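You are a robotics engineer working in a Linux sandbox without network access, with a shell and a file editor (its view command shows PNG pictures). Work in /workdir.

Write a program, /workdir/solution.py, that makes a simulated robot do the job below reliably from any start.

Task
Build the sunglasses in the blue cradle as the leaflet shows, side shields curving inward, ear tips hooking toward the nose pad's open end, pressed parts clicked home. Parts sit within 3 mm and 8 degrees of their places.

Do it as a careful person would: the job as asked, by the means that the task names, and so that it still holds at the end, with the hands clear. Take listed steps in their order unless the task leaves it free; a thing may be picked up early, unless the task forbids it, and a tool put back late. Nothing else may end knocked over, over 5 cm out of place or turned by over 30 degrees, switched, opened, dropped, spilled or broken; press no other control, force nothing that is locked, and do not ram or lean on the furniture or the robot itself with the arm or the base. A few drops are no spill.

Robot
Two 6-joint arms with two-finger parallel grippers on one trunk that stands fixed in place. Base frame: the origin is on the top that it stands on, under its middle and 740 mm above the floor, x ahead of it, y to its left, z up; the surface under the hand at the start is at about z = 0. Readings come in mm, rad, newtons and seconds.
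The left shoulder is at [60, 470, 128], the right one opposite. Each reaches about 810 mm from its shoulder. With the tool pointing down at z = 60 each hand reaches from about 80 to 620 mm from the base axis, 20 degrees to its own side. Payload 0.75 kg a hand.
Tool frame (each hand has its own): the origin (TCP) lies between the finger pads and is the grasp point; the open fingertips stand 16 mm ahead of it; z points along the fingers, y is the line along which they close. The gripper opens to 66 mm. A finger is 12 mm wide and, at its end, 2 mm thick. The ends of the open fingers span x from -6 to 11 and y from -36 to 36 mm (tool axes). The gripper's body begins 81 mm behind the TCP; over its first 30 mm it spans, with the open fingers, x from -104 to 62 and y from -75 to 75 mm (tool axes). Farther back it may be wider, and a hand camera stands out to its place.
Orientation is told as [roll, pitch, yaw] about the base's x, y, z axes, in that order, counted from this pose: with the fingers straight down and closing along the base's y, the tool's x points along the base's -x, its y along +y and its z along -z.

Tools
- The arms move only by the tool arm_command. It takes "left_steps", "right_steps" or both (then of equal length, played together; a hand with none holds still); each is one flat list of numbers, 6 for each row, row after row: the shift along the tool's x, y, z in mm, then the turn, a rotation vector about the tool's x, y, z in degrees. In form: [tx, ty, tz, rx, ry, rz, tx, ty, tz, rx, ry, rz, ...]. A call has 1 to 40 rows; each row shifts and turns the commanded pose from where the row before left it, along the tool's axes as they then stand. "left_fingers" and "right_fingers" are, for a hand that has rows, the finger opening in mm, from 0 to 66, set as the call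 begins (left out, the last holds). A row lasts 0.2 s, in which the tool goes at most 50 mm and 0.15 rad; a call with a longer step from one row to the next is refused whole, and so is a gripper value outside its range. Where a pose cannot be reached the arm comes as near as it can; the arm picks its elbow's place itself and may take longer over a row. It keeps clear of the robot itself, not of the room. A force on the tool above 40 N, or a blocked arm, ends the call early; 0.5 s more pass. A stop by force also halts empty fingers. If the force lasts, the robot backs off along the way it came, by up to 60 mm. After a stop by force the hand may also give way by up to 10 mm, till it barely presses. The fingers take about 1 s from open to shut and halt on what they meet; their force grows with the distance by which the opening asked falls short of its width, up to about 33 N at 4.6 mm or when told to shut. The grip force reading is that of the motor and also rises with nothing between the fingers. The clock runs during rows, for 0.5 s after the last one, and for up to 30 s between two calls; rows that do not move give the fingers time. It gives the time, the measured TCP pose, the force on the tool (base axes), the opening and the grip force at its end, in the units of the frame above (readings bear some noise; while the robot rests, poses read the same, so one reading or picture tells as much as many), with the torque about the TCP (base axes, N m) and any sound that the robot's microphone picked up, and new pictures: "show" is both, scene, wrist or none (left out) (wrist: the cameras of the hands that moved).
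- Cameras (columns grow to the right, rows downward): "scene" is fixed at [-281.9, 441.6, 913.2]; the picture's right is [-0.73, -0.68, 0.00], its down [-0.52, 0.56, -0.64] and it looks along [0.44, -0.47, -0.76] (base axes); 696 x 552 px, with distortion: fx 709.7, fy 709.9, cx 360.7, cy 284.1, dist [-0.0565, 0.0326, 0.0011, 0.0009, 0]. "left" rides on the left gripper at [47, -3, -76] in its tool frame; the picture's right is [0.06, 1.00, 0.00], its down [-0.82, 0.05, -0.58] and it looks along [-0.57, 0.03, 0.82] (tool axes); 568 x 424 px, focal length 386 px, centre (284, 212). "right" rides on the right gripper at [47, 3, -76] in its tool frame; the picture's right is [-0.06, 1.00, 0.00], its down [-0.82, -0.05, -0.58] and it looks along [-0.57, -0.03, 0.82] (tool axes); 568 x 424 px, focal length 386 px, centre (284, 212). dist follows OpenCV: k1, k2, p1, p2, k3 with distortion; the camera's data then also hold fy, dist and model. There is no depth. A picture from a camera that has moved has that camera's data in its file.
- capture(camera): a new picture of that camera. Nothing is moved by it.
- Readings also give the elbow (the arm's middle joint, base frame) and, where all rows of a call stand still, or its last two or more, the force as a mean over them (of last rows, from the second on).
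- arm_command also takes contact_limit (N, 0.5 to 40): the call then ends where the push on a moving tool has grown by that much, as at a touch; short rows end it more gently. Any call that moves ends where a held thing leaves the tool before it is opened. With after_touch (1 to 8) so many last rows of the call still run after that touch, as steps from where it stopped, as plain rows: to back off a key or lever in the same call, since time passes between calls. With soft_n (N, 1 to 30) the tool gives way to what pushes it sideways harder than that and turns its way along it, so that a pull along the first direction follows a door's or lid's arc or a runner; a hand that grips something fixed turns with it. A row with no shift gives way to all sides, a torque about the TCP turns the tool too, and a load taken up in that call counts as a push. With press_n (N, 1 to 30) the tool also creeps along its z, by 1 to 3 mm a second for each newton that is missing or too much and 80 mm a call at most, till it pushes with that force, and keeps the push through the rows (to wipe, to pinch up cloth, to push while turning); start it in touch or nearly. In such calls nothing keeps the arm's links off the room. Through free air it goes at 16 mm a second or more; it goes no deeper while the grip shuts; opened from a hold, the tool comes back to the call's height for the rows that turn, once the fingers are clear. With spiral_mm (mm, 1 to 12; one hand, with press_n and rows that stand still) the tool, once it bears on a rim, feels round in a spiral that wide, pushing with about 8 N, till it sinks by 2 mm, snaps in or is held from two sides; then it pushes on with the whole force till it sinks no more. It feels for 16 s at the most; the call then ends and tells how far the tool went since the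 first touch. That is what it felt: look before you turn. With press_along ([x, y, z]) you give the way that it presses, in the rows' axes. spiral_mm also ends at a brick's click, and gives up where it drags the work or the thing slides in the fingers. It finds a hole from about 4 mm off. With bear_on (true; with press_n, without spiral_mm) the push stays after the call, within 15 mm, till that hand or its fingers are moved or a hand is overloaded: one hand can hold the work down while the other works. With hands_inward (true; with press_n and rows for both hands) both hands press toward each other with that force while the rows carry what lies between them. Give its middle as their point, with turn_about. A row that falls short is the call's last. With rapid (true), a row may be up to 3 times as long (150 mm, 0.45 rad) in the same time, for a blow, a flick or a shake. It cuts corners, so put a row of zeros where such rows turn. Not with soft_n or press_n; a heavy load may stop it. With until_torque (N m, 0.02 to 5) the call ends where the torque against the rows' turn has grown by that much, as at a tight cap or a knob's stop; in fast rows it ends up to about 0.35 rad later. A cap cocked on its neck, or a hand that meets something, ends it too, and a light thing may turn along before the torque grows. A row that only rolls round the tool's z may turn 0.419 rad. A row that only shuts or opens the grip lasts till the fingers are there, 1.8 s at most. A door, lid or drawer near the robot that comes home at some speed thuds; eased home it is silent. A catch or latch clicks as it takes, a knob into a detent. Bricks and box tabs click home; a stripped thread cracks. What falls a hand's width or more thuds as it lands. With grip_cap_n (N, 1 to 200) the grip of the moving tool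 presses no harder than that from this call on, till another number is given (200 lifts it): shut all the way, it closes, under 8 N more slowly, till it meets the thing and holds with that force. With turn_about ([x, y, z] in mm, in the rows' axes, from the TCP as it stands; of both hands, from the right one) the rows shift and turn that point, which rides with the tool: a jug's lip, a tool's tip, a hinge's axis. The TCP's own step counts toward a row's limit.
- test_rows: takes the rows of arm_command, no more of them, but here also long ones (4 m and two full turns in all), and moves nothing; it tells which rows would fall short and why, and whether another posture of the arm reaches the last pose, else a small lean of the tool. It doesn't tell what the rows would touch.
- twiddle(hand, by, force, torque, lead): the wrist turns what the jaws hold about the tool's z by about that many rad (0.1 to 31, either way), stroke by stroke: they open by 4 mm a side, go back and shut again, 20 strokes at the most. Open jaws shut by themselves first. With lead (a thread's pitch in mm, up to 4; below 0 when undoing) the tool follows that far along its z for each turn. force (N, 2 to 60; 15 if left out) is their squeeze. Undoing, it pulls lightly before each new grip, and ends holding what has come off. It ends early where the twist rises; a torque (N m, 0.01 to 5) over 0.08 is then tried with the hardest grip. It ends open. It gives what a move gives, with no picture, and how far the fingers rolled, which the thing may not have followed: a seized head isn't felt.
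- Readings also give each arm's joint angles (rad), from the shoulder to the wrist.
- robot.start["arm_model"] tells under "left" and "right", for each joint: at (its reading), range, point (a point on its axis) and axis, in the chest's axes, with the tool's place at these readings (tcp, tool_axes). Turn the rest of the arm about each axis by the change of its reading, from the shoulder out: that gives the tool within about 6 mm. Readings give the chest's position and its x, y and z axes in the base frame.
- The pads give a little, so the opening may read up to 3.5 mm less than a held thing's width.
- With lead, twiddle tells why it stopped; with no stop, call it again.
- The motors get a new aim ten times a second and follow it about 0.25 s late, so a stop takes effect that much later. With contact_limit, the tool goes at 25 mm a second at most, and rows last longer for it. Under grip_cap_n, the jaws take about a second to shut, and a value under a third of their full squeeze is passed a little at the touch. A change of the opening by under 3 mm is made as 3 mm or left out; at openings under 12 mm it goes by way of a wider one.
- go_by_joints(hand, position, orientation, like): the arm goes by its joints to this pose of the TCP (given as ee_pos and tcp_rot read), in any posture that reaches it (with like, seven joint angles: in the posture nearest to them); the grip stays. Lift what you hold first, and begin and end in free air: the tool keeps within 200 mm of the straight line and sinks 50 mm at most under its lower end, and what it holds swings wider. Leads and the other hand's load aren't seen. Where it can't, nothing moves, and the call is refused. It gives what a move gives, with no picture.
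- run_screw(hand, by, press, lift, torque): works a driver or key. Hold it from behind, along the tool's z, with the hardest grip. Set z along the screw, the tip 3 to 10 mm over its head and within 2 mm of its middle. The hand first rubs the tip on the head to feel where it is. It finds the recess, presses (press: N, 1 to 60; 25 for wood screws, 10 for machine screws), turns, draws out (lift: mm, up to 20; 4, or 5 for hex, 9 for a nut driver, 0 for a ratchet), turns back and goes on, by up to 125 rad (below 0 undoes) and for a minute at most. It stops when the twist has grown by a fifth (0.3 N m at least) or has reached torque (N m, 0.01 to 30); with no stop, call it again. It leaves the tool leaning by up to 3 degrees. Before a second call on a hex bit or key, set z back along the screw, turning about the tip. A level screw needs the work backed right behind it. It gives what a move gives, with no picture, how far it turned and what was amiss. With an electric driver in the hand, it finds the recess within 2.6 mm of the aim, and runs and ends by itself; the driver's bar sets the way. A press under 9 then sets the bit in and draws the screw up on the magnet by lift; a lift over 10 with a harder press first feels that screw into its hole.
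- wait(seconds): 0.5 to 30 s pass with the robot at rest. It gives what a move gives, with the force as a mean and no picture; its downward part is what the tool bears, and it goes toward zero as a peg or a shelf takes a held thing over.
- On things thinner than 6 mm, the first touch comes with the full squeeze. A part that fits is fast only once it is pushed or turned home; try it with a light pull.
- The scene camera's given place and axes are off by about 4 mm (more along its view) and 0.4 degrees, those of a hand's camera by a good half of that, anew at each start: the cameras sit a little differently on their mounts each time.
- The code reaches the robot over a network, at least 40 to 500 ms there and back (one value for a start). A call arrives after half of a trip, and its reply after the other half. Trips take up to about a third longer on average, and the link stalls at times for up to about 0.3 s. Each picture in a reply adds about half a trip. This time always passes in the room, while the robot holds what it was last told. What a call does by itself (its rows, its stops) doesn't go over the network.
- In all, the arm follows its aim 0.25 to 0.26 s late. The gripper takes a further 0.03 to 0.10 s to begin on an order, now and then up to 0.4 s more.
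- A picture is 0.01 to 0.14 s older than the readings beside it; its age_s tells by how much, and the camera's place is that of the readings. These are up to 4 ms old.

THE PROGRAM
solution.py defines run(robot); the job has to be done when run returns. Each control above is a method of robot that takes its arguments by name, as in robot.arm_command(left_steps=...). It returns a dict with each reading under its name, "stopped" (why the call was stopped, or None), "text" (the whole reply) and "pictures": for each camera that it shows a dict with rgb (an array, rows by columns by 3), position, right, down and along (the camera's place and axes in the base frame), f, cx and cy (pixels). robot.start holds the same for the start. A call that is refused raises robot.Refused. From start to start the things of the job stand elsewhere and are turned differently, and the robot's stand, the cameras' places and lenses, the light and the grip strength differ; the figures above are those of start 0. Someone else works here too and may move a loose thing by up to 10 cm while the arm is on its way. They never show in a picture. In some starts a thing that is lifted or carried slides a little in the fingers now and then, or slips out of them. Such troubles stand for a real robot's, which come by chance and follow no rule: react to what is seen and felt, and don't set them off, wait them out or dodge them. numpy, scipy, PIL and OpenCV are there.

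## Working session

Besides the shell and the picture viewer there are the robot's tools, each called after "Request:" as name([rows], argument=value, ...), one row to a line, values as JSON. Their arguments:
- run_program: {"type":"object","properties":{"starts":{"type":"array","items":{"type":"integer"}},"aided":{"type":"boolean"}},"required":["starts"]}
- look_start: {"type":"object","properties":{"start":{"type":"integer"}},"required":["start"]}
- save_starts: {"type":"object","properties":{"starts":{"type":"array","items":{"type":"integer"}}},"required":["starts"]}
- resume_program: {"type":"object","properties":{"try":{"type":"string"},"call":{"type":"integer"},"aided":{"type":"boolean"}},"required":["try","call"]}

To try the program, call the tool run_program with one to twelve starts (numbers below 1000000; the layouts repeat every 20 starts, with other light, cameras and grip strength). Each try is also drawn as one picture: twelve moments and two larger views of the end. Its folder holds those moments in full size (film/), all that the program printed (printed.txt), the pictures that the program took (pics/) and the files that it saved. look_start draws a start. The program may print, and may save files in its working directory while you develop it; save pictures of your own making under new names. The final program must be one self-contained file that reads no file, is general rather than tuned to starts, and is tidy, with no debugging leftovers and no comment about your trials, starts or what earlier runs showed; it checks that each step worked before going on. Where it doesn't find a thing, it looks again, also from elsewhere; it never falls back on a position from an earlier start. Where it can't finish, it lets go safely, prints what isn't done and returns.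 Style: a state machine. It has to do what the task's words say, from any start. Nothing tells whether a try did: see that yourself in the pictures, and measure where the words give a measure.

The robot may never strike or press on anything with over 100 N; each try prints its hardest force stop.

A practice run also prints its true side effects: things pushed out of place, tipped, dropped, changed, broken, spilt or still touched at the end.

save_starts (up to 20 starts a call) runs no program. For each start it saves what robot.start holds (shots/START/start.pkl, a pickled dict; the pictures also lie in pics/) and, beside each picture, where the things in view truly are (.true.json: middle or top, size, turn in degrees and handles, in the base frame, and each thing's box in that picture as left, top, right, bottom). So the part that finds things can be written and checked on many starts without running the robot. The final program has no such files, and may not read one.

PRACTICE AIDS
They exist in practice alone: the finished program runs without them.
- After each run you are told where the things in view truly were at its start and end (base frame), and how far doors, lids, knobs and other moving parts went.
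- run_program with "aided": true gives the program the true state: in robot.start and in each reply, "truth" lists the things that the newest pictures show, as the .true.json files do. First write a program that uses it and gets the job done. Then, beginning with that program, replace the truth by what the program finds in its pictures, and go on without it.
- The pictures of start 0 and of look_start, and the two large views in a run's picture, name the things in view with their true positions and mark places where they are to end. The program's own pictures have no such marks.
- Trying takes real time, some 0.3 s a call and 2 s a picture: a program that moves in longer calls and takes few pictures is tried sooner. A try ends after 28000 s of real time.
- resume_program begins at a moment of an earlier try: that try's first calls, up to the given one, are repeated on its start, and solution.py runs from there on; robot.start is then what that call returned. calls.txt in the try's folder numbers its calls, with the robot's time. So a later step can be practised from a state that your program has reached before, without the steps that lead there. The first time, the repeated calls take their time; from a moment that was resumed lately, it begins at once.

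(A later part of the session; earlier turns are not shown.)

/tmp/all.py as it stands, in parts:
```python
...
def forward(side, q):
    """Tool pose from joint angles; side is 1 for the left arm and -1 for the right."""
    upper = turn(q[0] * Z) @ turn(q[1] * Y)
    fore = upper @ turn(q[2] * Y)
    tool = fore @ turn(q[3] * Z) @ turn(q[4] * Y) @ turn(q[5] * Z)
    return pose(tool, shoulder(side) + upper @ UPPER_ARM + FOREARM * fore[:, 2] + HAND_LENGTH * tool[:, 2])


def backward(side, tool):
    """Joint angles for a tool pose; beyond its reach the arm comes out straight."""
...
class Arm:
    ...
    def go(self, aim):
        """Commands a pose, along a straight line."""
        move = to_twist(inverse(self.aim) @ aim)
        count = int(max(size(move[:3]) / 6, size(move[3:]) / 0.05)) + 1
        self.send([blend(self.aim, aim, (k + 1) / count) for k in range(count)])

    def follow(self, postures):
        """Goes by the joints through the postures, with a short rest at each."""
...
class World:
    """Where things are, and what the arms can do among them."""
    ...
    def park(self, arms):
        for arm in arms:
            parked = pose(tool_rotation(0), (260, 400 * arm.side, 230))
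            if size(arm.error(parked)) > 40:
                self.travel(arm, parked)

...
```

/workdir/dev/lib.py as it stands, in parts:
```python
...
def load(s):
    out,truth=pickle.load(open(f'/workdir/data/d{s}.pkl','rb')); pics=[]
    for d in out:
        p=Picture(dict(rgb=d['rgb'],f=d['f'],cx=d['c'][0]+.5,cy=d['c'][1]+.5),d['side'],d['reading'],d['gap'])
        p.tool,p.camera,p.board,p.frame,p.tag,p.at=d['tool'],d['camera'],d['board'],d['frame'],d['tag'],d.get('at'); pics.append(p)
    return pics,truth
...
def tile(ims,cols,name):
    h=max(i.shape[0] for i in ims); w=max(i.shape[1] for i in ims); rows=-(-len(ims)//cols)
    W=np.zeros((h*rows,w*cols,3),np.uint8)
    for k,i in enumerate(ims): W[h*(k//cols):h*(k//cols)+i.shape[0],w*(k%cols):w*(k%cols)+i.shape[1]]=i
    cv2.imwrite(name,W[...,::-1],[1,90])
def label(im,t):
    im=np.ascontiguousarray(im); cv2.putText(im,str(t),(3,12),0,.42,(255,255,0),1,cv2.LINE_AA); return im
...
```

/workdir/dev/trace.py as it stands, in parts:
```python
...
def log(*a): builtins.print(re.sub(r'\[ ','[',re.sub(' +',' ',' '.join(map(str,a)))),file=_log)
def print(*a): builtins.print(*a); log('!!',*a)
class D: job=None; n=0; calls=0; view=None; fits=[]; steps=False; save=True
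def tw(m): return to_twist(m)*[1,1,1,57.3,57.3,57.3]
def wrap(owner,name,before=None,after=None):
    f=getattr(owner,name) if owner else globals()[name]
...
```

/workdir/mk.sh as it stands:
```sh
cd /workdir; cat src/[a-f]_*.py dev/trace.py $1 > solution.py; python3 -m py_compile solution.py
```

View /tmp/m.jpg

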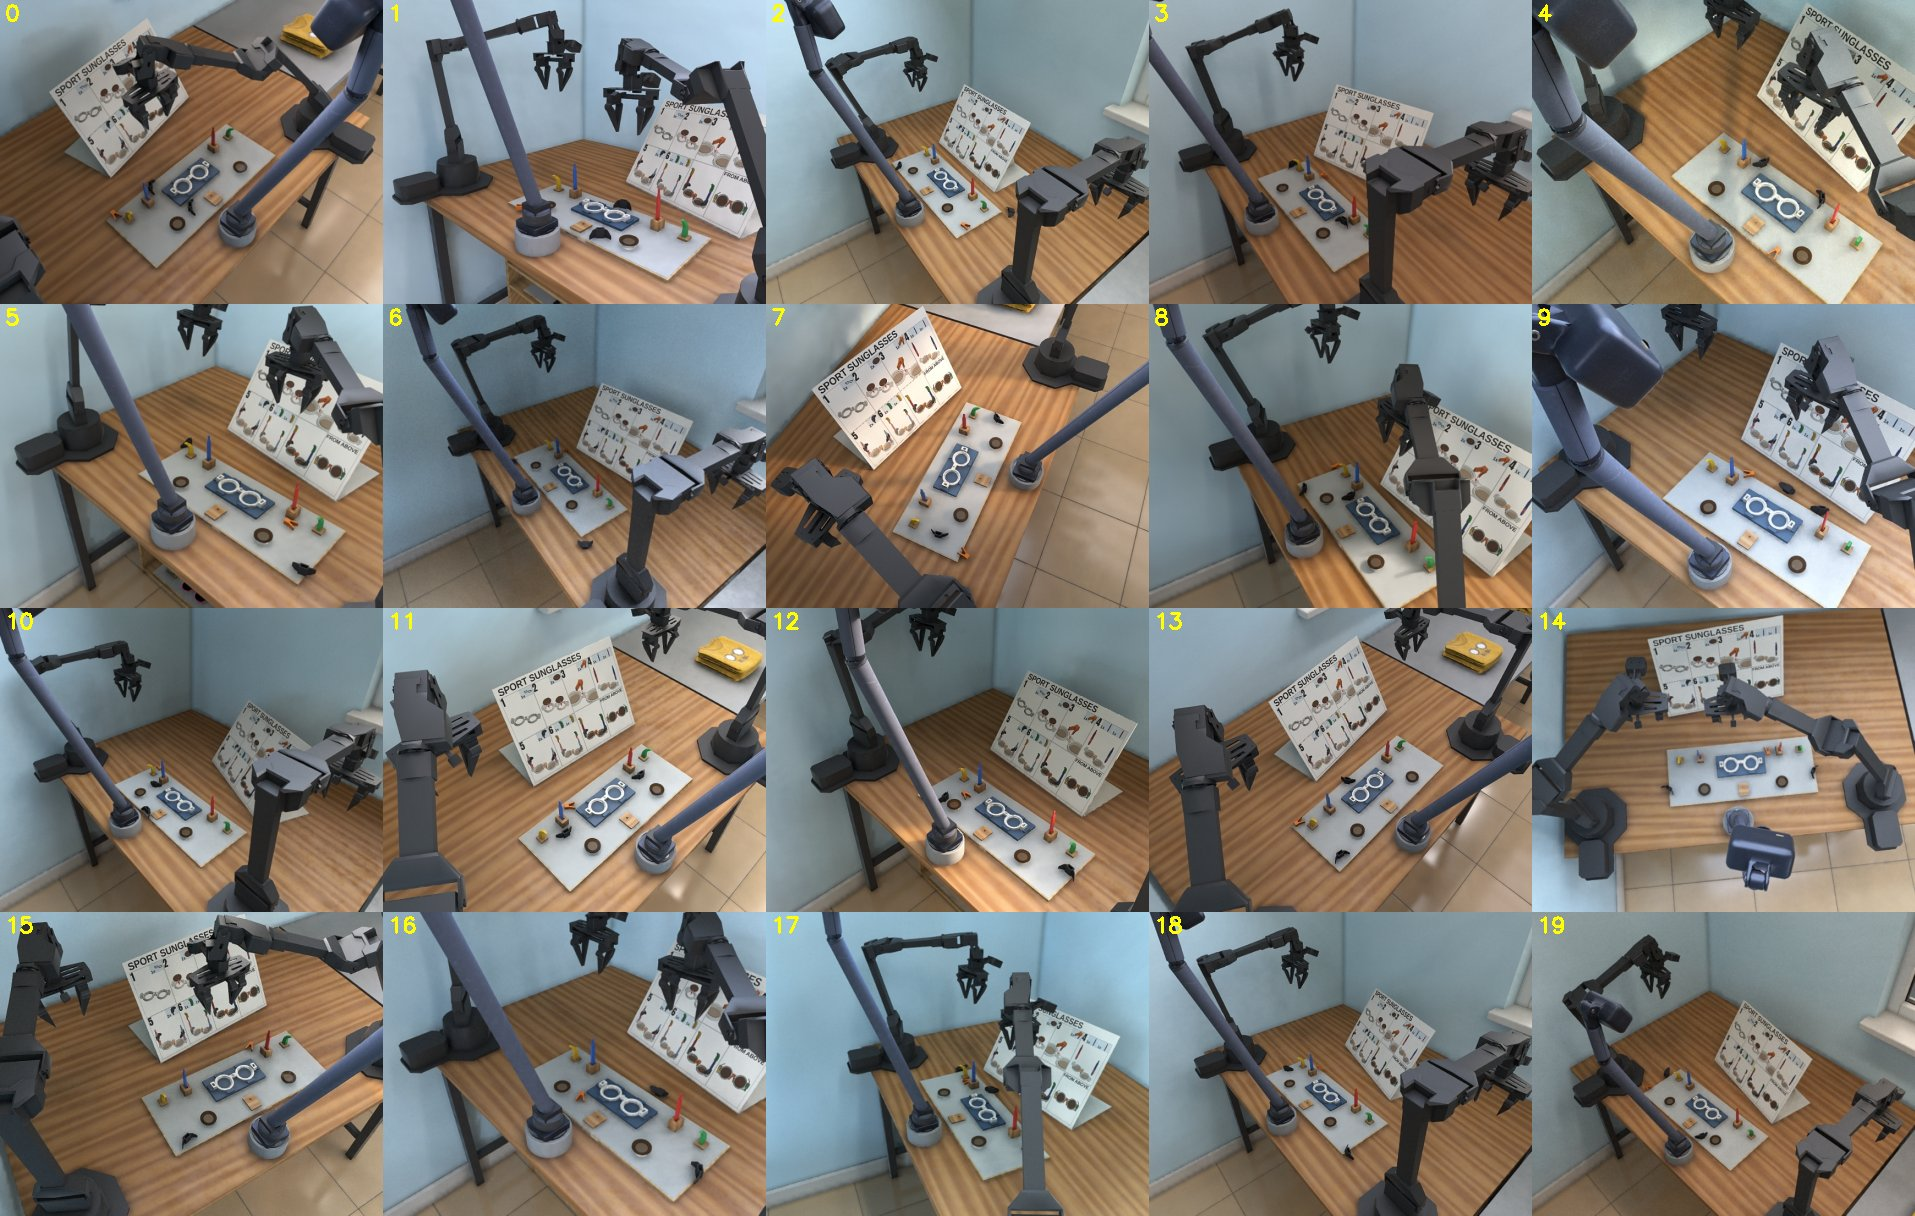

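View /workdir/runs/032_start34/film.png

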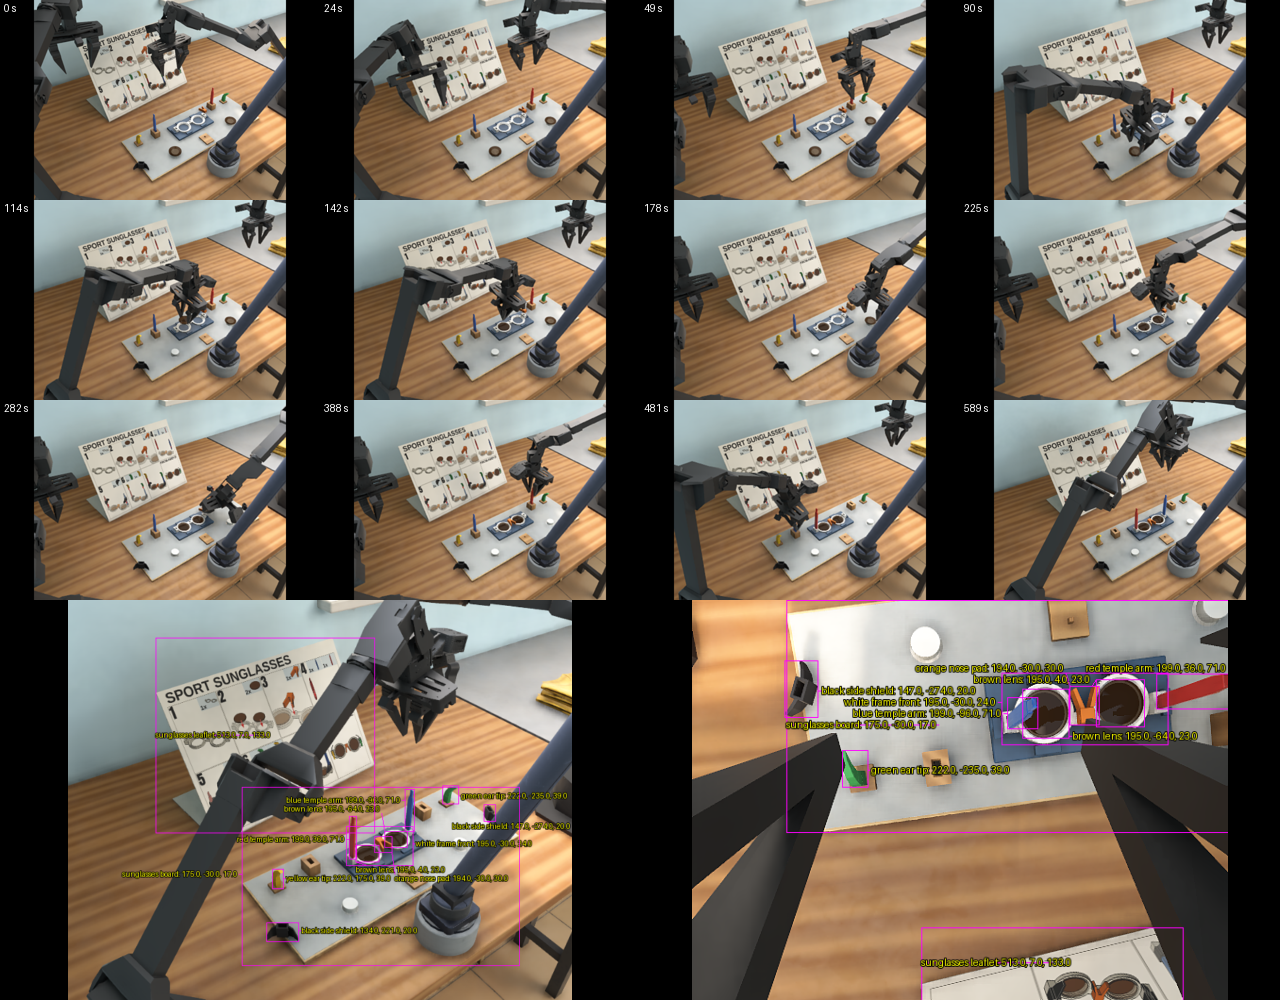

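```bash
cd /workdir && cat shots/14/pics/000_scene.json; python3 - <<'E'
exec(open('/workdir/dev/lib.py').read())
import json
ims=[]
L=pickle.load(open('/workdir/data/loose.pkl','rb'))
for n in range(20):
    s=pickle.load(open(f'shots/{n}/start.pkl','rb')); c=s['pictures']['scene']
    R=np.c_[c['right'],c['down'],c['along']]; 
    xs=np.arange(900,-200,-3.); ys=np.arange(800,200,-3.)
    P=np.stack([*np.meshgrid(xs,ys,indexing='ij'),np.zeros((len(xs),len(ys)))],-1).reshape(-1,3)
    Q=(P-c['position'])@R
    K=np.array([[c['f'],0,c['cx']],[0,c.get('fy',c['f']),c['cy']],[0,0,1]])
    px=cv2.projectPoints(Q,np.zeros(3),np.zeros(3),K,np.array(c.get('dist',[0]*5),float))[0].reshape(len(xs),len(ys),2).astype(np.float32)
    im=cv2.remap(np.ascontiguousarray(c['rgb']),px,None,cv2.INTER_LINEAR)
    for y in (600,650,700): im[::4,int((800-y)/3)]=(255,255,0)
    im[int((900-60)/3),::4]=(255,0,0)
    ims.append(label(im,n))
    tr=json.load(open(f'shots/{n}/pics/000_scene.true.json')); tr=tr if isinstance(tr,list) else tr.get('things')
    print(n,[np.round(t['centre'][:2]) for t in tr if 'board' in t['name']],[(k[0],m[:2,3].round()) for k,m in L[n] if m[1,3]>150])
tile(ims,10,'/tmp/m.jpg')
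E
```

```text
{"position": [-142.4, 38.1, 1299.0], "right": [-0.1013, -0.9949, 0.0], "down": [-0.9626, 0.098, -0.2524], "along": [0.2511, -0.0256, -0.9676], "f": 709.7, "cx": 360.7, "cy": 284.1, "fy": 709.9, "dist": [-0.0565, 0.0326, 0.0011, 0.0009, 0], "model": "radial", "age_s": 0.045}0 [array([175., -30.])] [('n', array([ 79., 223.]))]
1 [array([175., -30.])] [('n', array([-114.,  179.]))]
2 [] [('s', array([-103.,  198.]))]
3 [] [('s', array([ 22., 245.]))]
4 [array([175., -30.])] []
5 [array([175., -30.])] [('s', array([ 68., 247.]))]
6 [] [('s', array([-132.,  236.])), ('n', array([ 73., 156.]))]
7 [array([175.,  70.])] [('s', array([-43., 206.])), ('n', array([-132.,  225.]))]
8 [array([175., -30.])] [('s', array([-112.,  206.])), ('n', array([ 19., 257.]))]
9 [array([175., -30.])] []
10 [] [('n', array([ 72., 213.]))]
11 [] [('s', array([ -1., 153.]))]
12 [] [('s', array([-72., 173.])), ('n', array([-15., 152.]))]
13 [] [('s', array([-89., 216.])), ('n', array([ 72., 235.]))]
14 [array([175., -30.])] [('s', array([-62., 254.]))]
15 [array([175., -30.])] [('s', array([-96., 205.]))]
16 [array([175., -30.])] []
17 [array([175.,  20.])] [('s', array([ 48., 260.])), ('n', array([ 35., 168.]))]
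18 [] [('s', array([-32., 226.]))]
19 [] [('s', array([ 28., 265.])), ('n', array([-89., 260.]))]
```

View /tmp/m.jpg

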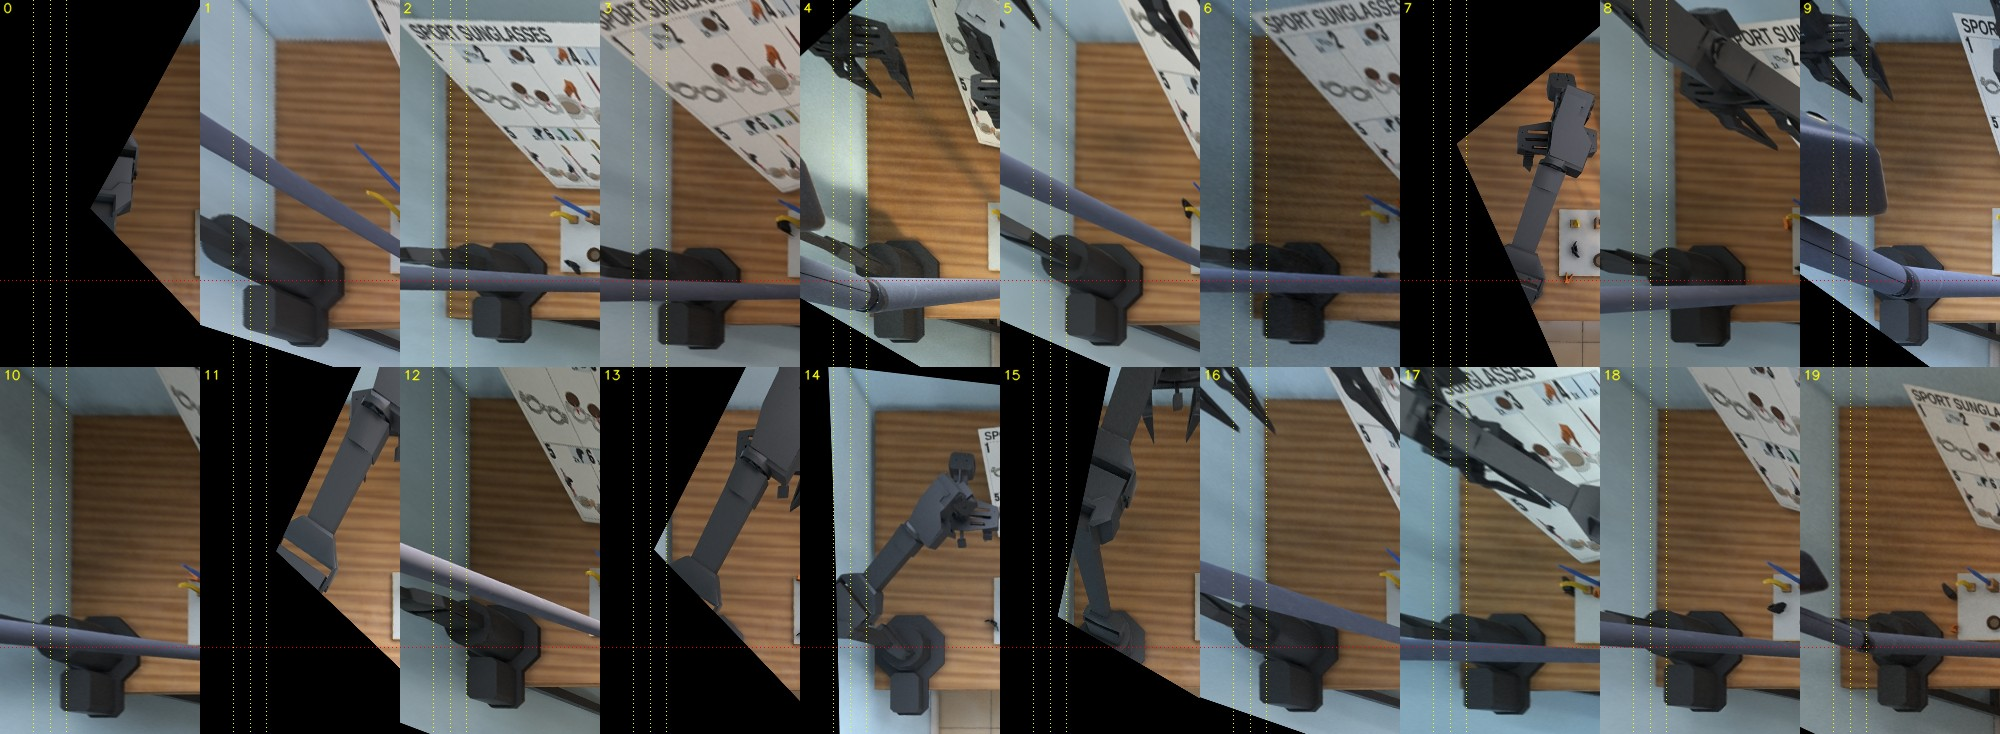

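```bash
cd /workdir && for s in 26 34 39; do echo "--- $s"; grep -n -B3 -A3 'blocked\|force' runs/032_start$s/log.txt | grep -v 'hardest' | cut -c1-260 | head -30; done; head -c 600 runs/032_start34/calls.txt; ls runs/032_start34 | grep -v '^[ot][0-9]'; ls runs/032_start34/pics | head -3
```

```text
--- 26
39- grip 66 -> 65.9
40- travel left to [8. 282. 139.] err [-1.2 -0.4 2.5]
41- pic 11 L True [(0, 0.92, 86)] board [196.24 19.11] -0.6 frame [0.01 -0.15 0.03]
42:!! left lens: a move ended early: stopped in row 14 (left hand): the arm was blocked (upper arm on something outside); the commanded pose is now the measured one
43-== recover [left lens] t=74 call=27 cpu=7 wall=14:48:23
44-== choose [left lens] t=74 call=27 cpu=7 wall=14:48:23
--- 34
40- grip 66 -> 66.1
41- travel left to [76. 234. 142.] err [-0.7 -2.7 2.6]
42- pic 11 L True [(0, 1.0, 148)] board [198. -29.28] 0.0 frame [0.09 0.07 -0.02]
43:!! left lens: a move ended early: stopped in row 17 (left hand): the arm was blocked (upper arm on something outside); the commanded pose is now the measured one
44-== recover [left lens] t=73 call=28 cpu=7 wall=14:47:37
45-== choose [left lens] t=73 call=28 cpu=7 wall=14:47:37
--
602-!! left shield: a move ended early: out of reach
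603-== recover [left shield] t=568 call=384 cpu=27 wall=14:58:02
605:!! left shield: a move ended early: stopped in row 1 (left hand): the arm was blocked (hand on the other arm); the commanded pose is now the measured one
606-== recover [left shield] t=571 call=386 cpu=27 wall=14:58:04
--- 39
32- reply ['the left upper arm leant on something, up to 18 N']
33- travel left to [-1. 354. 237.] err [-2.5 1.2 1.8]
34- pic 9 L True [(0, 1.0, 239)] board [193.28 70.76] 0.7 frame [0.07 0.04 -0.13]
35:!! left lens: a move ended early: stopped in row 5 (left hand): the arm was blocked (upper arm on something outside); the commanded pose is now the measured one
36-== recover [left lens] t=59 call=23 cpu=4 wall=14:48:02
37-== choose [left lens] t=59 call=23 cpu=4 wall=14:48:02
--
289-== find [nose pad] t=317 call=174 cpu=13 wall=14:52:30
290- sightings orange [array([99., 330., 5.]), array([329., -133., 10.])]
291- grip 66 -> 66.0
292:!! nose pad: a move ended early: stopped in row 17 (left hand): the arm was blocked (upper arm on something outside); the commanded pose is now the measured one
293-== recover [nose pad] t=323 call=175 cpu=14 wall=14:52:37
294-== choose [nose pad] t=323 call=175 cpu=14 wall=14:52:37
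295-== survey [nose pad] t=323 call=175 cpu=14 wall=14:52:37
--
472-== find [nose pad] t=568 call=265 cpu=38 wall=14:56:43
473- sightings orange [array([103., 331., 6.])]
474- grip 66 -> 66.0
475:!! nose pad: a move ended early: stopped in row 17 (left hand): the arm was blocked (upper arm on something outside); the commanded pose is now the measured one
476-== recover [nose pad] t=574 call=266 cpu=39 wall=14:56:50
477-== choose [nose pad] t=574 call=266 cpu=39 wall=14:56:50
478-== survey [nose pad] t=574 call=266 cpu=39 wall=14:56:50
--
514-== find [nose pad] t=619 call=284 cpu=41 wall=14:57:37
515- sightings orange [array([102., 332., 6.])]
516- grip 66 -> 66.0
517:!! nose pad: a move ended early: stopped in row 17 (left hand): the arm was blocked (upper arm on something outside); the commanded pose is now the measured one
518-== recover [nose pad] t=625 call=285 cpu=42 wall=14:57:44
519-== choose [nose pad] t=625 call=285 cpu=42 wall=14:57:44
520-== survey [nose pad] t=625 call=285 cpu=42 wall=14:57:44
1 1.3 s arm_command
2 4.1 s arm_command
3 5.1 s go_by_joints
4 6.1 s arm_command
5 9.3 s arm_command
6 10.3 s arm_command
7 12.0 s arm_command
8 15.0 s arm_command
9 16.0 s go_by_joints
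10 17.0 s arm_command
11 20.0 s arm_command
12 21.0 s arm_command
13 23.6 s arm_command
14 24.6 s arm_command
15 27.1 s arm_command
16 28.1 s arm_command
17 32.2 s arm_command
18 34.7 s arm_command
19 35.7 s arm_command
20 38.1 s arm_command
21 39.1 s arm_command
22 43.3 s arm_command
23 47.7 s arm_command
24 48.7 s arm_command
25 55.2 s arm_command
26 56.2 s arm_command
27 64.3 s arm_command
28 67.7 s arm_commcalls.txt
film
film.png
log.txt
pics
printed.txt
solution.py
000_left.json
000_left.png
000_right.json
```

```bash
cd /workdir && cat > dev/x_wall.py <<'E'

def run(robot):
    w=World(robot); a=w.arms[0]
    class J: world=w
    D.job=J
    w.park(w.arms[::-1])
    for q0 in (-0.6,-1.0,-1.5):
        q=np.array([q0,0.0,1.3,0,1.2,0]); a.follow([q])
        for y in range(520,720,6):
            s=(y-470)/(300*np.sin(q0))
            if abs(s)>0.8: break
            q[1]=np.arcsin(s); q[2]=1.3-q[1]*0.7
            try: a.go(forward(1,q))
            except Trouble as t: log('stop',t)
            r=backward(1,a.reading); yy=470+300*np.sin(r[1])*np.sin(r[0])
            if 'leant' in a.reply['text'] or a.reply['stopped'] or y-yy>9:
                log('HIT',q0,y,yy,r); break
        q[1]=0;q[2]=1.3; a.follow([q])
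E
sh mk.sh dev/x_wall.py
```

```text
(no output)
```

Request:
run_program(starts=[14,6,19], aided=true)

```text
start 14: the program crashed; ended at 57 s after 40 calls; force stops 0; side effects: none; picture: runs/033_start14/film.png
truly, at the start (base frame, mm): black side shield middle [134.0, 221.0, 20.0], turned -37.0 degrees; black side shield middle [147.0, -274.0, 20.0], turned 64.0 degrees; brown lens middle [120.0, 100.0, 23.0], turned -90.0 degrees; red temple arm middle [230.0, -163.0, 59.0], turned -90.0 degrees; yellow ear tip middle [222.0, 175.0, 39.0], turned -90.0 degrees; brown lens middle [120.0, -160.0, 23.0], turned -90.0 degrees; blue temple arm middle [230.0, 107.0, 59.0], turned -90.0 degrees; green ear tip middle [222.0, -235.0, 39.0], turned -90.0 degrees; orange nose pad middle [235.0, -126.0, 14.0], turned 93.0 degrees; white frame front middle [195.0, -30.0, 24.0], turned -90.0 degrees; sunglasses board middle [175.0, -30.0, 17.0], turned -90.0 degrees; sunglasses leaflet middle [513.0, 7.0, 133.0], turned -84.0 degrees
truly, at the end (base frame, mm): black side shield middle [147.0, -274.0, 20.0], turned 64.0 degrees; brown lens middle [120.0, 100.0, 23.0], turned -90.0 degrees; red temple arm middle [230.0, -163.0, 59.0], turned -90.0 degrees; brown lens middle [120.0, -160.0, 23.0], turned -90.0 degrees; blue temple arm middle [230.0, 107.0, 59.0], turned -90.0 degrees; green ear tip middle [222.0, -235.0, 39.0], turned -90.0 degrees; orange nose pad middle [235.0, -126.0, 14.0], turned 93.0 degrees; white frame front middle [195.0, -30.0, 24.0], turned -90.0 degrees; sunglasses board middle [175.0, -30.0, 17.0], turned -90.0 degrees
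Traceback (most recent call last):
  File "solution.py", line 2102, in run
    q[1]=0;q[2]=1.3; a.follow([q])
                     ~~~~~~~~^^^^^
  File "solution.py", line 1155, in follow
    self.send(aims)
    ~~~~~~~~~^^^^^^
  File "solution.py", line 1139, in send
    self.call('arm_command', **{self.name + '_steps': rows}, **options)
    ~~~~~~~~~^^^^^^^^^^^^^^^^^^^^^^^^^^^^^^^^^^^^^^^^^^^^^^^^^^^^^^^^^^
  File "solution.py", line 2001, in g
    r=f(*a,**k)
  File "solution.py", line 1117, in call
    raise Trouble(f'a move ended early: {self.reply["stopped"] or "out of reach"}')
<run_path>.Trouble: a move ended early: stopped in row 1 (left hand): the arm was blocked (upper arm on something outside); the commanded pose is now the measured one

start 6: the program crashed; ended at 83 s after 62 calls; force stops 0; side effects: none; picture: runs/033_start6/film.png
truly, at the start (base frame, mm): black side shield middle [55.0, 249.0, 9.0], turned -50.0 degrees; black side shield middle [69.0, -261.0, 9.0], turned -117.0 degrees; brown lens middle [120.0, 150.0, 23.0], turned -90.0 degrees; red temple arm middle [230.0, -113.0, 59.0], turned -90.0 degrees; yellow ear tip middle [222.0, 225.0, 39.0], turned -90.0 degrees; brown lens middle [120.0, -110.0, 23.0], turned -90.0 degrees; blue temple arm middle [230.0, 157.0, 59.0], turned -90.0 degrees; green ear tip middle [222.0, -185.0, 39.0], turned -90.0 degrees; orange nose pad middle [278.0, 179.0, 13.0], turned 103.0 degrees
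truly, at the end (base frame, mm): black side shield middle [55.0, 249.0, 9.0], turned -50.0 degrees; black side shield middle [69.0, -261.0, 9.0], turned -117.0 degrees; brown lens middle [120.0, 150.0, 23.0], turned -90.0 degrees; red temple arm middle [230.0, -113.0, 59.0], turned -90.0 degrees; yellow ear tip middle [222.0, 225.0, 39.0], turned -90.0 degrees; brown lens middle [120.0, -110.0, 23.0], turned -90.0 degrees; blue temple arm middle [230.0, 157.0, 59.0], turned -90.0 degrees; orange nose pad middle [278.0, 179.0, 13.0], turned 103.0 degrees; white frame front middle [195.0, 20.0, 24.0], turned -90.0 degrees; sunglasses board middle [175.0, 20.0, 17.0], turned -90.0 degrees; sunglasses leaflet middle [461.0, -22.0, 133.0], turned -81.0 degrees
Traceback (most recent call last):
  File "solution.py", line 2102, in run
    q[1]=0;q[2]=1.3; a.follow([q])
                     ~~~~~~~~^^^^^
  File "solution.py", line 1155, in follow
    self.send(aims)
    ~~~~~~~~~^^^^^^
  File "solution.py", line 1139, in send
    self.call('arm_command', **{self.name + '_steps': rows}, **options)
    ~~~~~~~~~^^^^^^^^^^^^^^^^^^^^^^^^^^^^^^^^^^^^^^^^^^^^^^^^^^^^^^^^^^
  File "solution.py", line 2001, in g
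    r=f(*a,**k)
  File "solution.py", line 1117, in call
    raise Trouble(f'a move ended early: {self.reply["stopped"] or "out of reach"}')
<run_path>.Trouble: a move ended early: stopped in row 1 (left hand): the arm was blocked (upper arm on something outside); the commanded pose is now the measured one

start 19: the program ran to its end; ended at 97 s after 79 calls; force stops 0; side effects: none; picture: runs/033_start19/film.png
truly, at the start (base frame, mm): black side shield middle [215.0, 343.0, 9.0], turned -161.0 degrees; black side shield middle [100.0, -9.0, 20.0], turned -112.0 degrees; brown lens middle [120.0, 200.0, 23.0], turned -90.0 degrees; red temple arm middle [230.0, -63.0, 59.0], turned -90.0 degrees; yellow ear tip middle [222.0, 275.0, 39.0], turned -90.0 degrees; brown lens middle [120.0, -60.0, 23.0], turned -90.0 degrees; blue temple arm middle [230.0, 207.0, 59.0], turned -90.0 degrees; green ear tip middle [222.0, -135.0, 39.0], turned -90.0 degrees; orange nose pad middle [106.0, 325.0, 12.0], turned -1.0 degrees
truly, at the end (base frame, mm): black side shield middle [215.0, 343.0, 9.0], turned -161.0 degrees; black side shield middle [100.0, -9.0, 20.0], turned -112.0 degrees; brown lens middle [120.0, 200.0, 23.0], turned -90.0 degrees; red temple arm middle [230.0, -63.0, 59.0], turned -90.0 degrees; brown lens middle [120.0, -60.0, 23.0], turned -90.0 degrees; blue temple arm middle [230.0, 207.0, 59.0], turned -90.0 degrees; green ear tip middle [222.0, -135.0, 39.0], turned -90.0 degrees; orange nose pad middle [106.0, 325.0, 12.0], turned -1.0 degrees; white frame front middle [195.0, 70.0, 24.0], turned -90.0 degrees; sunglasses board middle [175.0, 70.0, 17.0], turned -90.0 degrees; sunglasses leaflet middle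 [468.0, 34.0, 133.0], turned -102.0 degrees
```

```bash
cd /workdir && for s in 14 6 19; do echo "--- $s"; grep -v '^  File\|^    ' runs/033_start$s/log.txt | cut -c1-220 | tail -12; done
```

```text
--- 14
 reply ['hardest press of base, trunk or arm so far: 38 N']
 reply ['hardest press of base, trunk or arm so far: 38 N']
 reply ['hardest press of base, trunk or arm so far: 38 N']
 reply ['hardest press of base, trunk or arm so far: 38 N']
 reply ['hardest press of base, trunk or arm so far: 38 N']
 reply ['hardest press of base, trunk or arm so far: 38 N']
 reply ['hardest press of base, trunk or arm so far: 38 N']
 reply ['hardest press of base, trunk or arm so far: 38 N']
 reply ['hardest press of base, trunk or arm so far: 38 N']
 reply ['hardest press of base, trunk or arm so far: 38 N']
 reply ['the left upper arm leant on something, up to 34 N', 'hardest press of base, trunk or arm so far: 38 N']
HIT -1.5 598 587.291619935251 [-1.5 -0.4 1.61 0. 1.2 -0.01]
--- 6
 reply ['hardest press of base, trunk or arm so far: 44 N', 'stops so far: 1']
 reply ['hardest press of base, trunk or arm so far: 44 N', 'stops so far: 1']
 reply ['hardest press of base, trunk or arm so far: 44 N', 'stops so far: 1']
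 reply ['hardest press of base, trunk or arm so far: 44 N', 'stops so far: 1']
 reply ['hardest press of base, trunk or arm so far: 44 N', 'stops so far: 1']
 reply ['hardest press of base, trunk or arm so far: 44 N', 'stops so far: 1']
 reply ['hardest press of base, trunk or arm so far: 44 N', 'stops so far: 1']
 reply ['hardest press of base, trunk or arm so far: 44 N', 'stops so far: 1']
 reply ['hardest press of base, trunk or arm so far: 44 N', 'stops so far: 1']
 reply ['hardest press of base, trunk or arm so far: 44 N', 'stops so far: 1']
 reply ['the left upper arm leant on something, up to 32 N', 'hardest press of base, trunk or arm so far: 44 N', 'stops so far: 1']
HIT -1.5 640 632.3873373737767 [-1.51 -0.57 1.72 0.02 1.2 -0.01]
--- 19
 anchor lag [3.3 -0.13 -1.11 -0.13 0.41 -0.14]
 anchored True [1.41 -0.63 -1.68 -0.02 -0.11 -0.14]
 travel right to [260. -400. 230.] err [1. -0.2 1.5]
 anchor lag [1.14 -0.91 0.22 -0.02 -0.22 -0.09]
 anchored True [0.84 -0.21 -0.48 0.1 -0.22 -0.09]
 travel left to [260. 400. 230.] err [0.4 -0.3 0.3]
 reply ['the left upper arm leant on something, up to 36 N', 'hardest press of base, trunk or arm so far: 36 N']
HIT -1.5 682 677.2570848575424 [-1.5 -0.76 1.85 -0. 1.21 0. ]
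 reply ['the left upper arm leant on something, up to 43 N', 'hardest press of base, trunk or arm so far: 43 N']
```

```bash
cd /workdir && for s in 14 6 19; do echo "--- $s"; grep 'HIT\|leant' runs/033_start$s/log.txt | cut -c1-220 | tail -12; done
```

```text
--- 14
 reply ['the left upper arm leant on something, up to 17 N']
HIT -0.6 550 546.0804845765701 [-0.6 -0.47 1.65 0. 1.2 -0. ]
 reply ['the left upper arm leant on something, up to 20 N']
 reply ['the left upper arm leant on something, up to 29 N']
HIT -1.0 574 566.2112300236521 [-1. -0.39 1.6 0. 1.2 0. ]
 reply ['the left upper arm leant on something, up to 38 N', 'hardest press of base, trunk or arm so far: 38 N']
 reply ['the left upper arm leant on something, up to 34 N', 'hardest press of base, trunk or arm so far: 38 N']
HIT -1.5 598 587.291619935251 [-1.5 -0.4 1.61 0. 1.2 -0.01]
--- 6
HIT -0.6 598 589.4358725190119 [-0.59 -0.8 1.9 0. 1.21 -0. ]
 reply ['the left upper arm leant on something, up to 26 N', 'hardest press of base, trunk or arm so far: 44 N', 'stops so far: 1']
HIT -1.0 616 610.3548817987862 [-1.01 -0.59 1.72 0.01 1.2 -0.01]
 reply ['the left upper arm leant on something, up to 35 N', 'hardest press of base, trunk or arm so far: 44 N', 'stops so far: 1']
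 reply ['the left upper arm leant on something, up to 32 N', 'hardest press of base, trunk or arm so far: 44 N', 'stops so far: 1']
HIT -1.5 640 632.3873373737767 [-1.51 -0.57 1.72 0.02 1.2 -0.01]
--- 19
 reply ['the left upper arm leant on something, up to 36 N', 'hardest press of base, trunk or arm so far: 36 N']
HIT -1.5 682 677.2570848575424 [-1.5 -0.76 1.85 -0. 1.21 0. ]
 reply ['the left upper arm leant on something, up to 43 N', 'hardest press of base, trunk or arm so far: 43 N']
```

```bash
cd /workdir && grep -v 'hardest' runs/032_start31/log.txt | awk '/== choose \[left shield\]|== choose \[right shield\]/{p=1} p' | grep -n -A22 'plan.*' | sed -n '1,200p' | awk '/right shield/{p=1} p' | cut -c1-230 | head -60; echo; grep -v hardest runs/032_start27/log.txt | grep -B12 -A3 'out of reach' | cut -c1-230
```

```text
4-== pick [right shield] t=584 call=445 cpu=36 wall=14:59:04
5- grip 27.1 -> 27.9
6- travel right to [184. -158. 101.] err [1.4 3.2 6.2]
7- lower left 1.1 err [-0.02 -1.19] rot [0.27 0.01 -0.07] n 0 F [-2.6 -5.1 1.5] gap 27.9
8- pic 58 R True [(0, 0.94, 229)] board [191.35 -28.95] -0.1 frame [0.24 -0.19 -0.5 ]
9- track black moved [0.43 0.07 -0. ] [-0.3 -0.49 -0.16] at [-6.35 -139.01 8.72] out 0.95/0.95 filled 0.99
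10- lower left 2.0 err [0.43 -0.06] rot [-0.5 -0.2 -0.06] n 4 F [0.3 2. 5.1] gap 27.9
11- pic 59 R True [(0, 0.95, 118)] board [191.5 -28.89] -0.1 frame [0.22 -0.18 -0.56]
12- track black moved [-0.35 -0.07 -0.08] [0.06 0.79 0.14] at [-6.68 -139.1 8.69] out 0.90/0.94 filled 1.00
13- lower left 12.8 err [0.19 -0.34] rot [-0.32 0.67 0.01] n 3 F [-2. -5.7 6.3] gap 27.9
14- steps 0.7,0.5,-13.9/8 -0.0,-1.6,-12.6/13 0.2,-0.3,-12.8/6
15-!! right shield: the fingers met something on the way down
16-== recover [right shield] t=600 call=457 cpu=37 wall=14:59:23
17- rise 40 n 5 worst [0.62 0.67] gap 27.9
18-== choose [right shield] t=605 call=462 cpu=37 wall=14:59:29
19- travel right to [260. -400. 230.] err [0.8 0.4 2.5]
20: plan right pinch [0. 1. 0.] 11.1 tilt 20>20 cost 5.2 
21-== pick [right shield] t=609 call=463 cpu=37 wall=14:59:33
22- grip 27.1 -> 27.9
23- travel right to [184. -159. 101.] err [1.7 3.2 5.4]
24- lower left 0.5 err [-0.19 -0.15] rot [0.7 -0.23 -0.06] n 0 F [-4.1 -8.8 0.7] gap 27.9
25- pic 60 R True [(0, 0.92, 227)] board [191.52 -29.07] -0.1 frame [0.26 -0.12 -0.52]
26- track black moved [0.04 0.06 0.05] [-0.23 -0.93 -0.13] at [-6.61 -139.13 8.67] out 0.95/0.96 filled 0.99
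27- lower left 2.8 err [-0.04 -0.54] rot [-0.4 0.25 -0.14] n 4 F [0.7 2.4 5.2] gap 27.9
28- pic 61 R True [(0, 0.94, 123)] board [191.63 -29.03] -0.0 frame [0.26 -0.07 -0.52]
29- track black moved [-0.27 -0.08 -0.01] [0.25 0.61 0.14] at [-7.02 -139.22 8.69] out 0.90/0.92 filled 1.00
30- lower left 12.2 err [0.72 -1.51] rot [-0.59 0.17 -0.04] n 4 F [-1.4 -5. 8. ] gap 27.9
31- steps 0.3,-1.0,-14.1/6 0.7,-2.4,-12.0/13 0.9,-2.6,-11.7/14 0.7,-1.5,-12.2/8
32-!! right shield: the fingers met something on the way down
33-== recover [right shield] t=624 call=475 cpu=38 wall=14:59:51
34- rise 40 n 6 worst [0.67 2.04] gap 27.9
35-== choose [right shield] t=630 call=481 cpu=38 wall=14:59:58
36- travel right to [260. -400. 230.] err [1.1 0.1 1.6]
37: plan right pinch [0. 1. 0.] 11.1 tilt 20>20 cost 5.2 
38-== pick [right shield] t=634 call=482 cpu=38 wall=15:00:01
39- grip 27.1 -> 27.9
40- travel right to [184. -159. 101.] err [1.7 3.5 5.9]
41- lower left 1.3 err [-0.11 -1.52] rot [0.17 -0.19 -0.28] n 0 F [-2.6 -5.9 0.9] gap 27.9
42- pic 62 R True [(0, 0.74, 232), (24, 0.72, 232), (50, 0.72, 232)] board [191.61 -29.1 ] -0.0 frame [0.31 -0.09 -0.49]
43- track black moved [-0.03 0.39 0.08] [-0.13 -0.81 -0.24] at [-7. -138.82 8.72] out 0.94/0.95 filled 1.00
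44- lower left 2.3 err [0.1 0.2] rot [-0.51 0.09 -0.08] n 4 F [0.9 1.4 5.5] gap 27.9
45- pic 63 R True [(0, 0.78, 122)] board [191.63 -29. ] -0.0 frame [0.31 -0.15 -0.46]
46- track black moved [-0.41 -0.18 0.13] [0.27 0.79 0.06] at [-7.64 -138.89 8.9 ] out 0.90/0.91 filled 1.00
47- lower left 12.9 err [-0.15 -1.03] rot [-0.27 0.73 -0. ] n 4 F [-3.7 -7.5 9.2] gap 27.9
48- steps 0.1,0.5,-14.3/6 -0.5,-2.0,-12.7/13 -0.2,-2.0,-12.3/15 -0.1,-1.0,-12.9/9
49-!! right shield: the fingers met something on the way down
50-== recover [right shield] t=650 call=494 cpu=39 wall=15:00:19
51- rise 40 n 6 worst [0.58 1.38] gap 27.9
52-== choose [right shield] t=656 call=500 cpu=39 wall=15:00:26
53- travel right to [260. -400. 230.] err [0.9 -0.9 3.2]
54: plan right pinch [0. 1. 0.] 11.1 tilt 20>20 cost 5.1 
55-== pick [right shield] t=660 call=501 cpu=39 wall=15:00:31
56- grip 27.1 -> 27.9
57- travel right to [183. -159. 101.] err [1.9 3.3 5.7]
58- lower left 1.0 err [-0.32 -1.23] rot [0.17 -0.15 -0.11] n 0 F [-1.4 -6.5 1.7] gap 27.9
59- pic 64 R True [(0, 0.79, 228)] board [191.64 -29.08] -0.0 frame [0.34 -0.13 -0.43]
60- track black moved [0.35 -0.2 0.04] [-0.6 -0.92 -0.07] at [-7.21 -139.21 8.88] out 0.95/0.95 filled 1.00
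61- lower left 2.5 err [-0.08 -0.07] rot [-0.49 -0.17 -0.13] n 4 F [1. 2.2 3.7] gap 27.9
62- pic 65 R True [(0, 0.94, 120)] board [191.66 -29.04] -0.0 frame [0.35 -0.12 -0.4 ]
63- track black moved [-0.2 -0.03 -0.06] [0.46 0.64 0.19] at [-7.62 -139.18 8.85] out 0.97/0.97 filled 1.00

== choose [right lens] t=253 call=177 cpu=20 wall=14:52:15
 travel right to [260. -400. 230.] err [-0.1 -0.4 3. ]
 plan left pinch [0. 1. 0.] 12.1 tilt 23>0 cost 3.6 
== pick [nose pad] t=257 call=178 cpu=20 wall=14:52:18
 grip 23.1 -> 23.1
 travel left to [44. 290. 72.] err [-0.8 -2.7 2.4]
 lower left 0.7 err [0.15 1.07] rot [-0.39 0.1 -0.18] n 0 F [0.1 -1.5 5.1] gap 23.1
 pic 31 L False [(0, 0.0, 0)] board [190.22 71.4 ] 0.6 frame [-0.18 -0.48 0.65]
 track orange moved [-0.19 -0.7 -0.55] [-0.38 -0.27 -0.32] at [-129.5 226.23 2.53] out 0.45/0.54 filled 1.00
 lower left 1.8 err [0.01 -0.08] rot [-0.13 -0.09 0.12] n 3 F [-0.8 -1.2 5.9] gap 23.1
 pic 32 L True [(0, 0.97, 32)] board [190.32 70.6 ] 0.6 frame [-0.18 -0.48 0.65]
 track orange moved [0.08 1.08 -0.42] [-0.73 -0.9 0.53] at [-129.28 227.14 2. ] out 0.62/0.68 filled 1.00
!! nose pad: a move ended early: out of reach
== recover [nose pad] t=274 call=189 cpu=21 wall=14:52:35
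 rise 30 n 5 worst [1.06 1.78] gap 23.1
== choose [nose pad] t=279 call=194 cpu=21 wall=14:52:39
--
 anchored True [-1.19 -0.4 -7.68 0.47 -1.51 -0.12]
 travel left to [260. 400. 230.] err [1.9 -0.2 4.3]
 plan left pinch [0. 1. 0.] 12.1 tilt 24>0 cost 4.0 
== pick [nose pad] t=287 call=195 cpu=21 wall=14:52:46
 grip 23.1 -> 23.1
 travel left to [44. 291. 70.] err [-1.4 -2.6 1.9]
 lower left 0.4 err [1.46 0.6 ] rot [-0.6 -0.16 0.42] n 0 F [-1.1 -1. 5.5] gap 23.1
 pic 33 L True [(0, 0.97, 38)] board [190.32 70.59] 0.6 frame [-0.18 -0.48 0.65]
 track orange moved [0.06 0.07 -0.36] [0.59 0.49 -0.17] at [-129.28 227.31 1.71] out 0.49/0.52 filled 1.00
 lower left 1.7 err [0.18 -0.54] rot [-0.06 0.28 0.61] n 3 F [-2.1 -1.1 5.7] gap 23.1
 pic 34 L True [(0, 1.0, 31)] board [190.3 70.66] 0.6 frame [-0.18 -0.48 0.65]
 track orange moved [-0.07 0. -0.21] [-0.29 -0.65 -0. ] at [-129.26 227.27 1.42] out 0.58/0.67 filled 1.00
!! nose pad: a move ended early: out of reach
== recover [nose pad] t=302 call=205 cpu=22 wall=14:53:03
 rise 30 n 5 worst [0.52 0.57] gap 23.1
== choose [nose pad] t=307 call=210 cpu=22 wall=14:53:07
```

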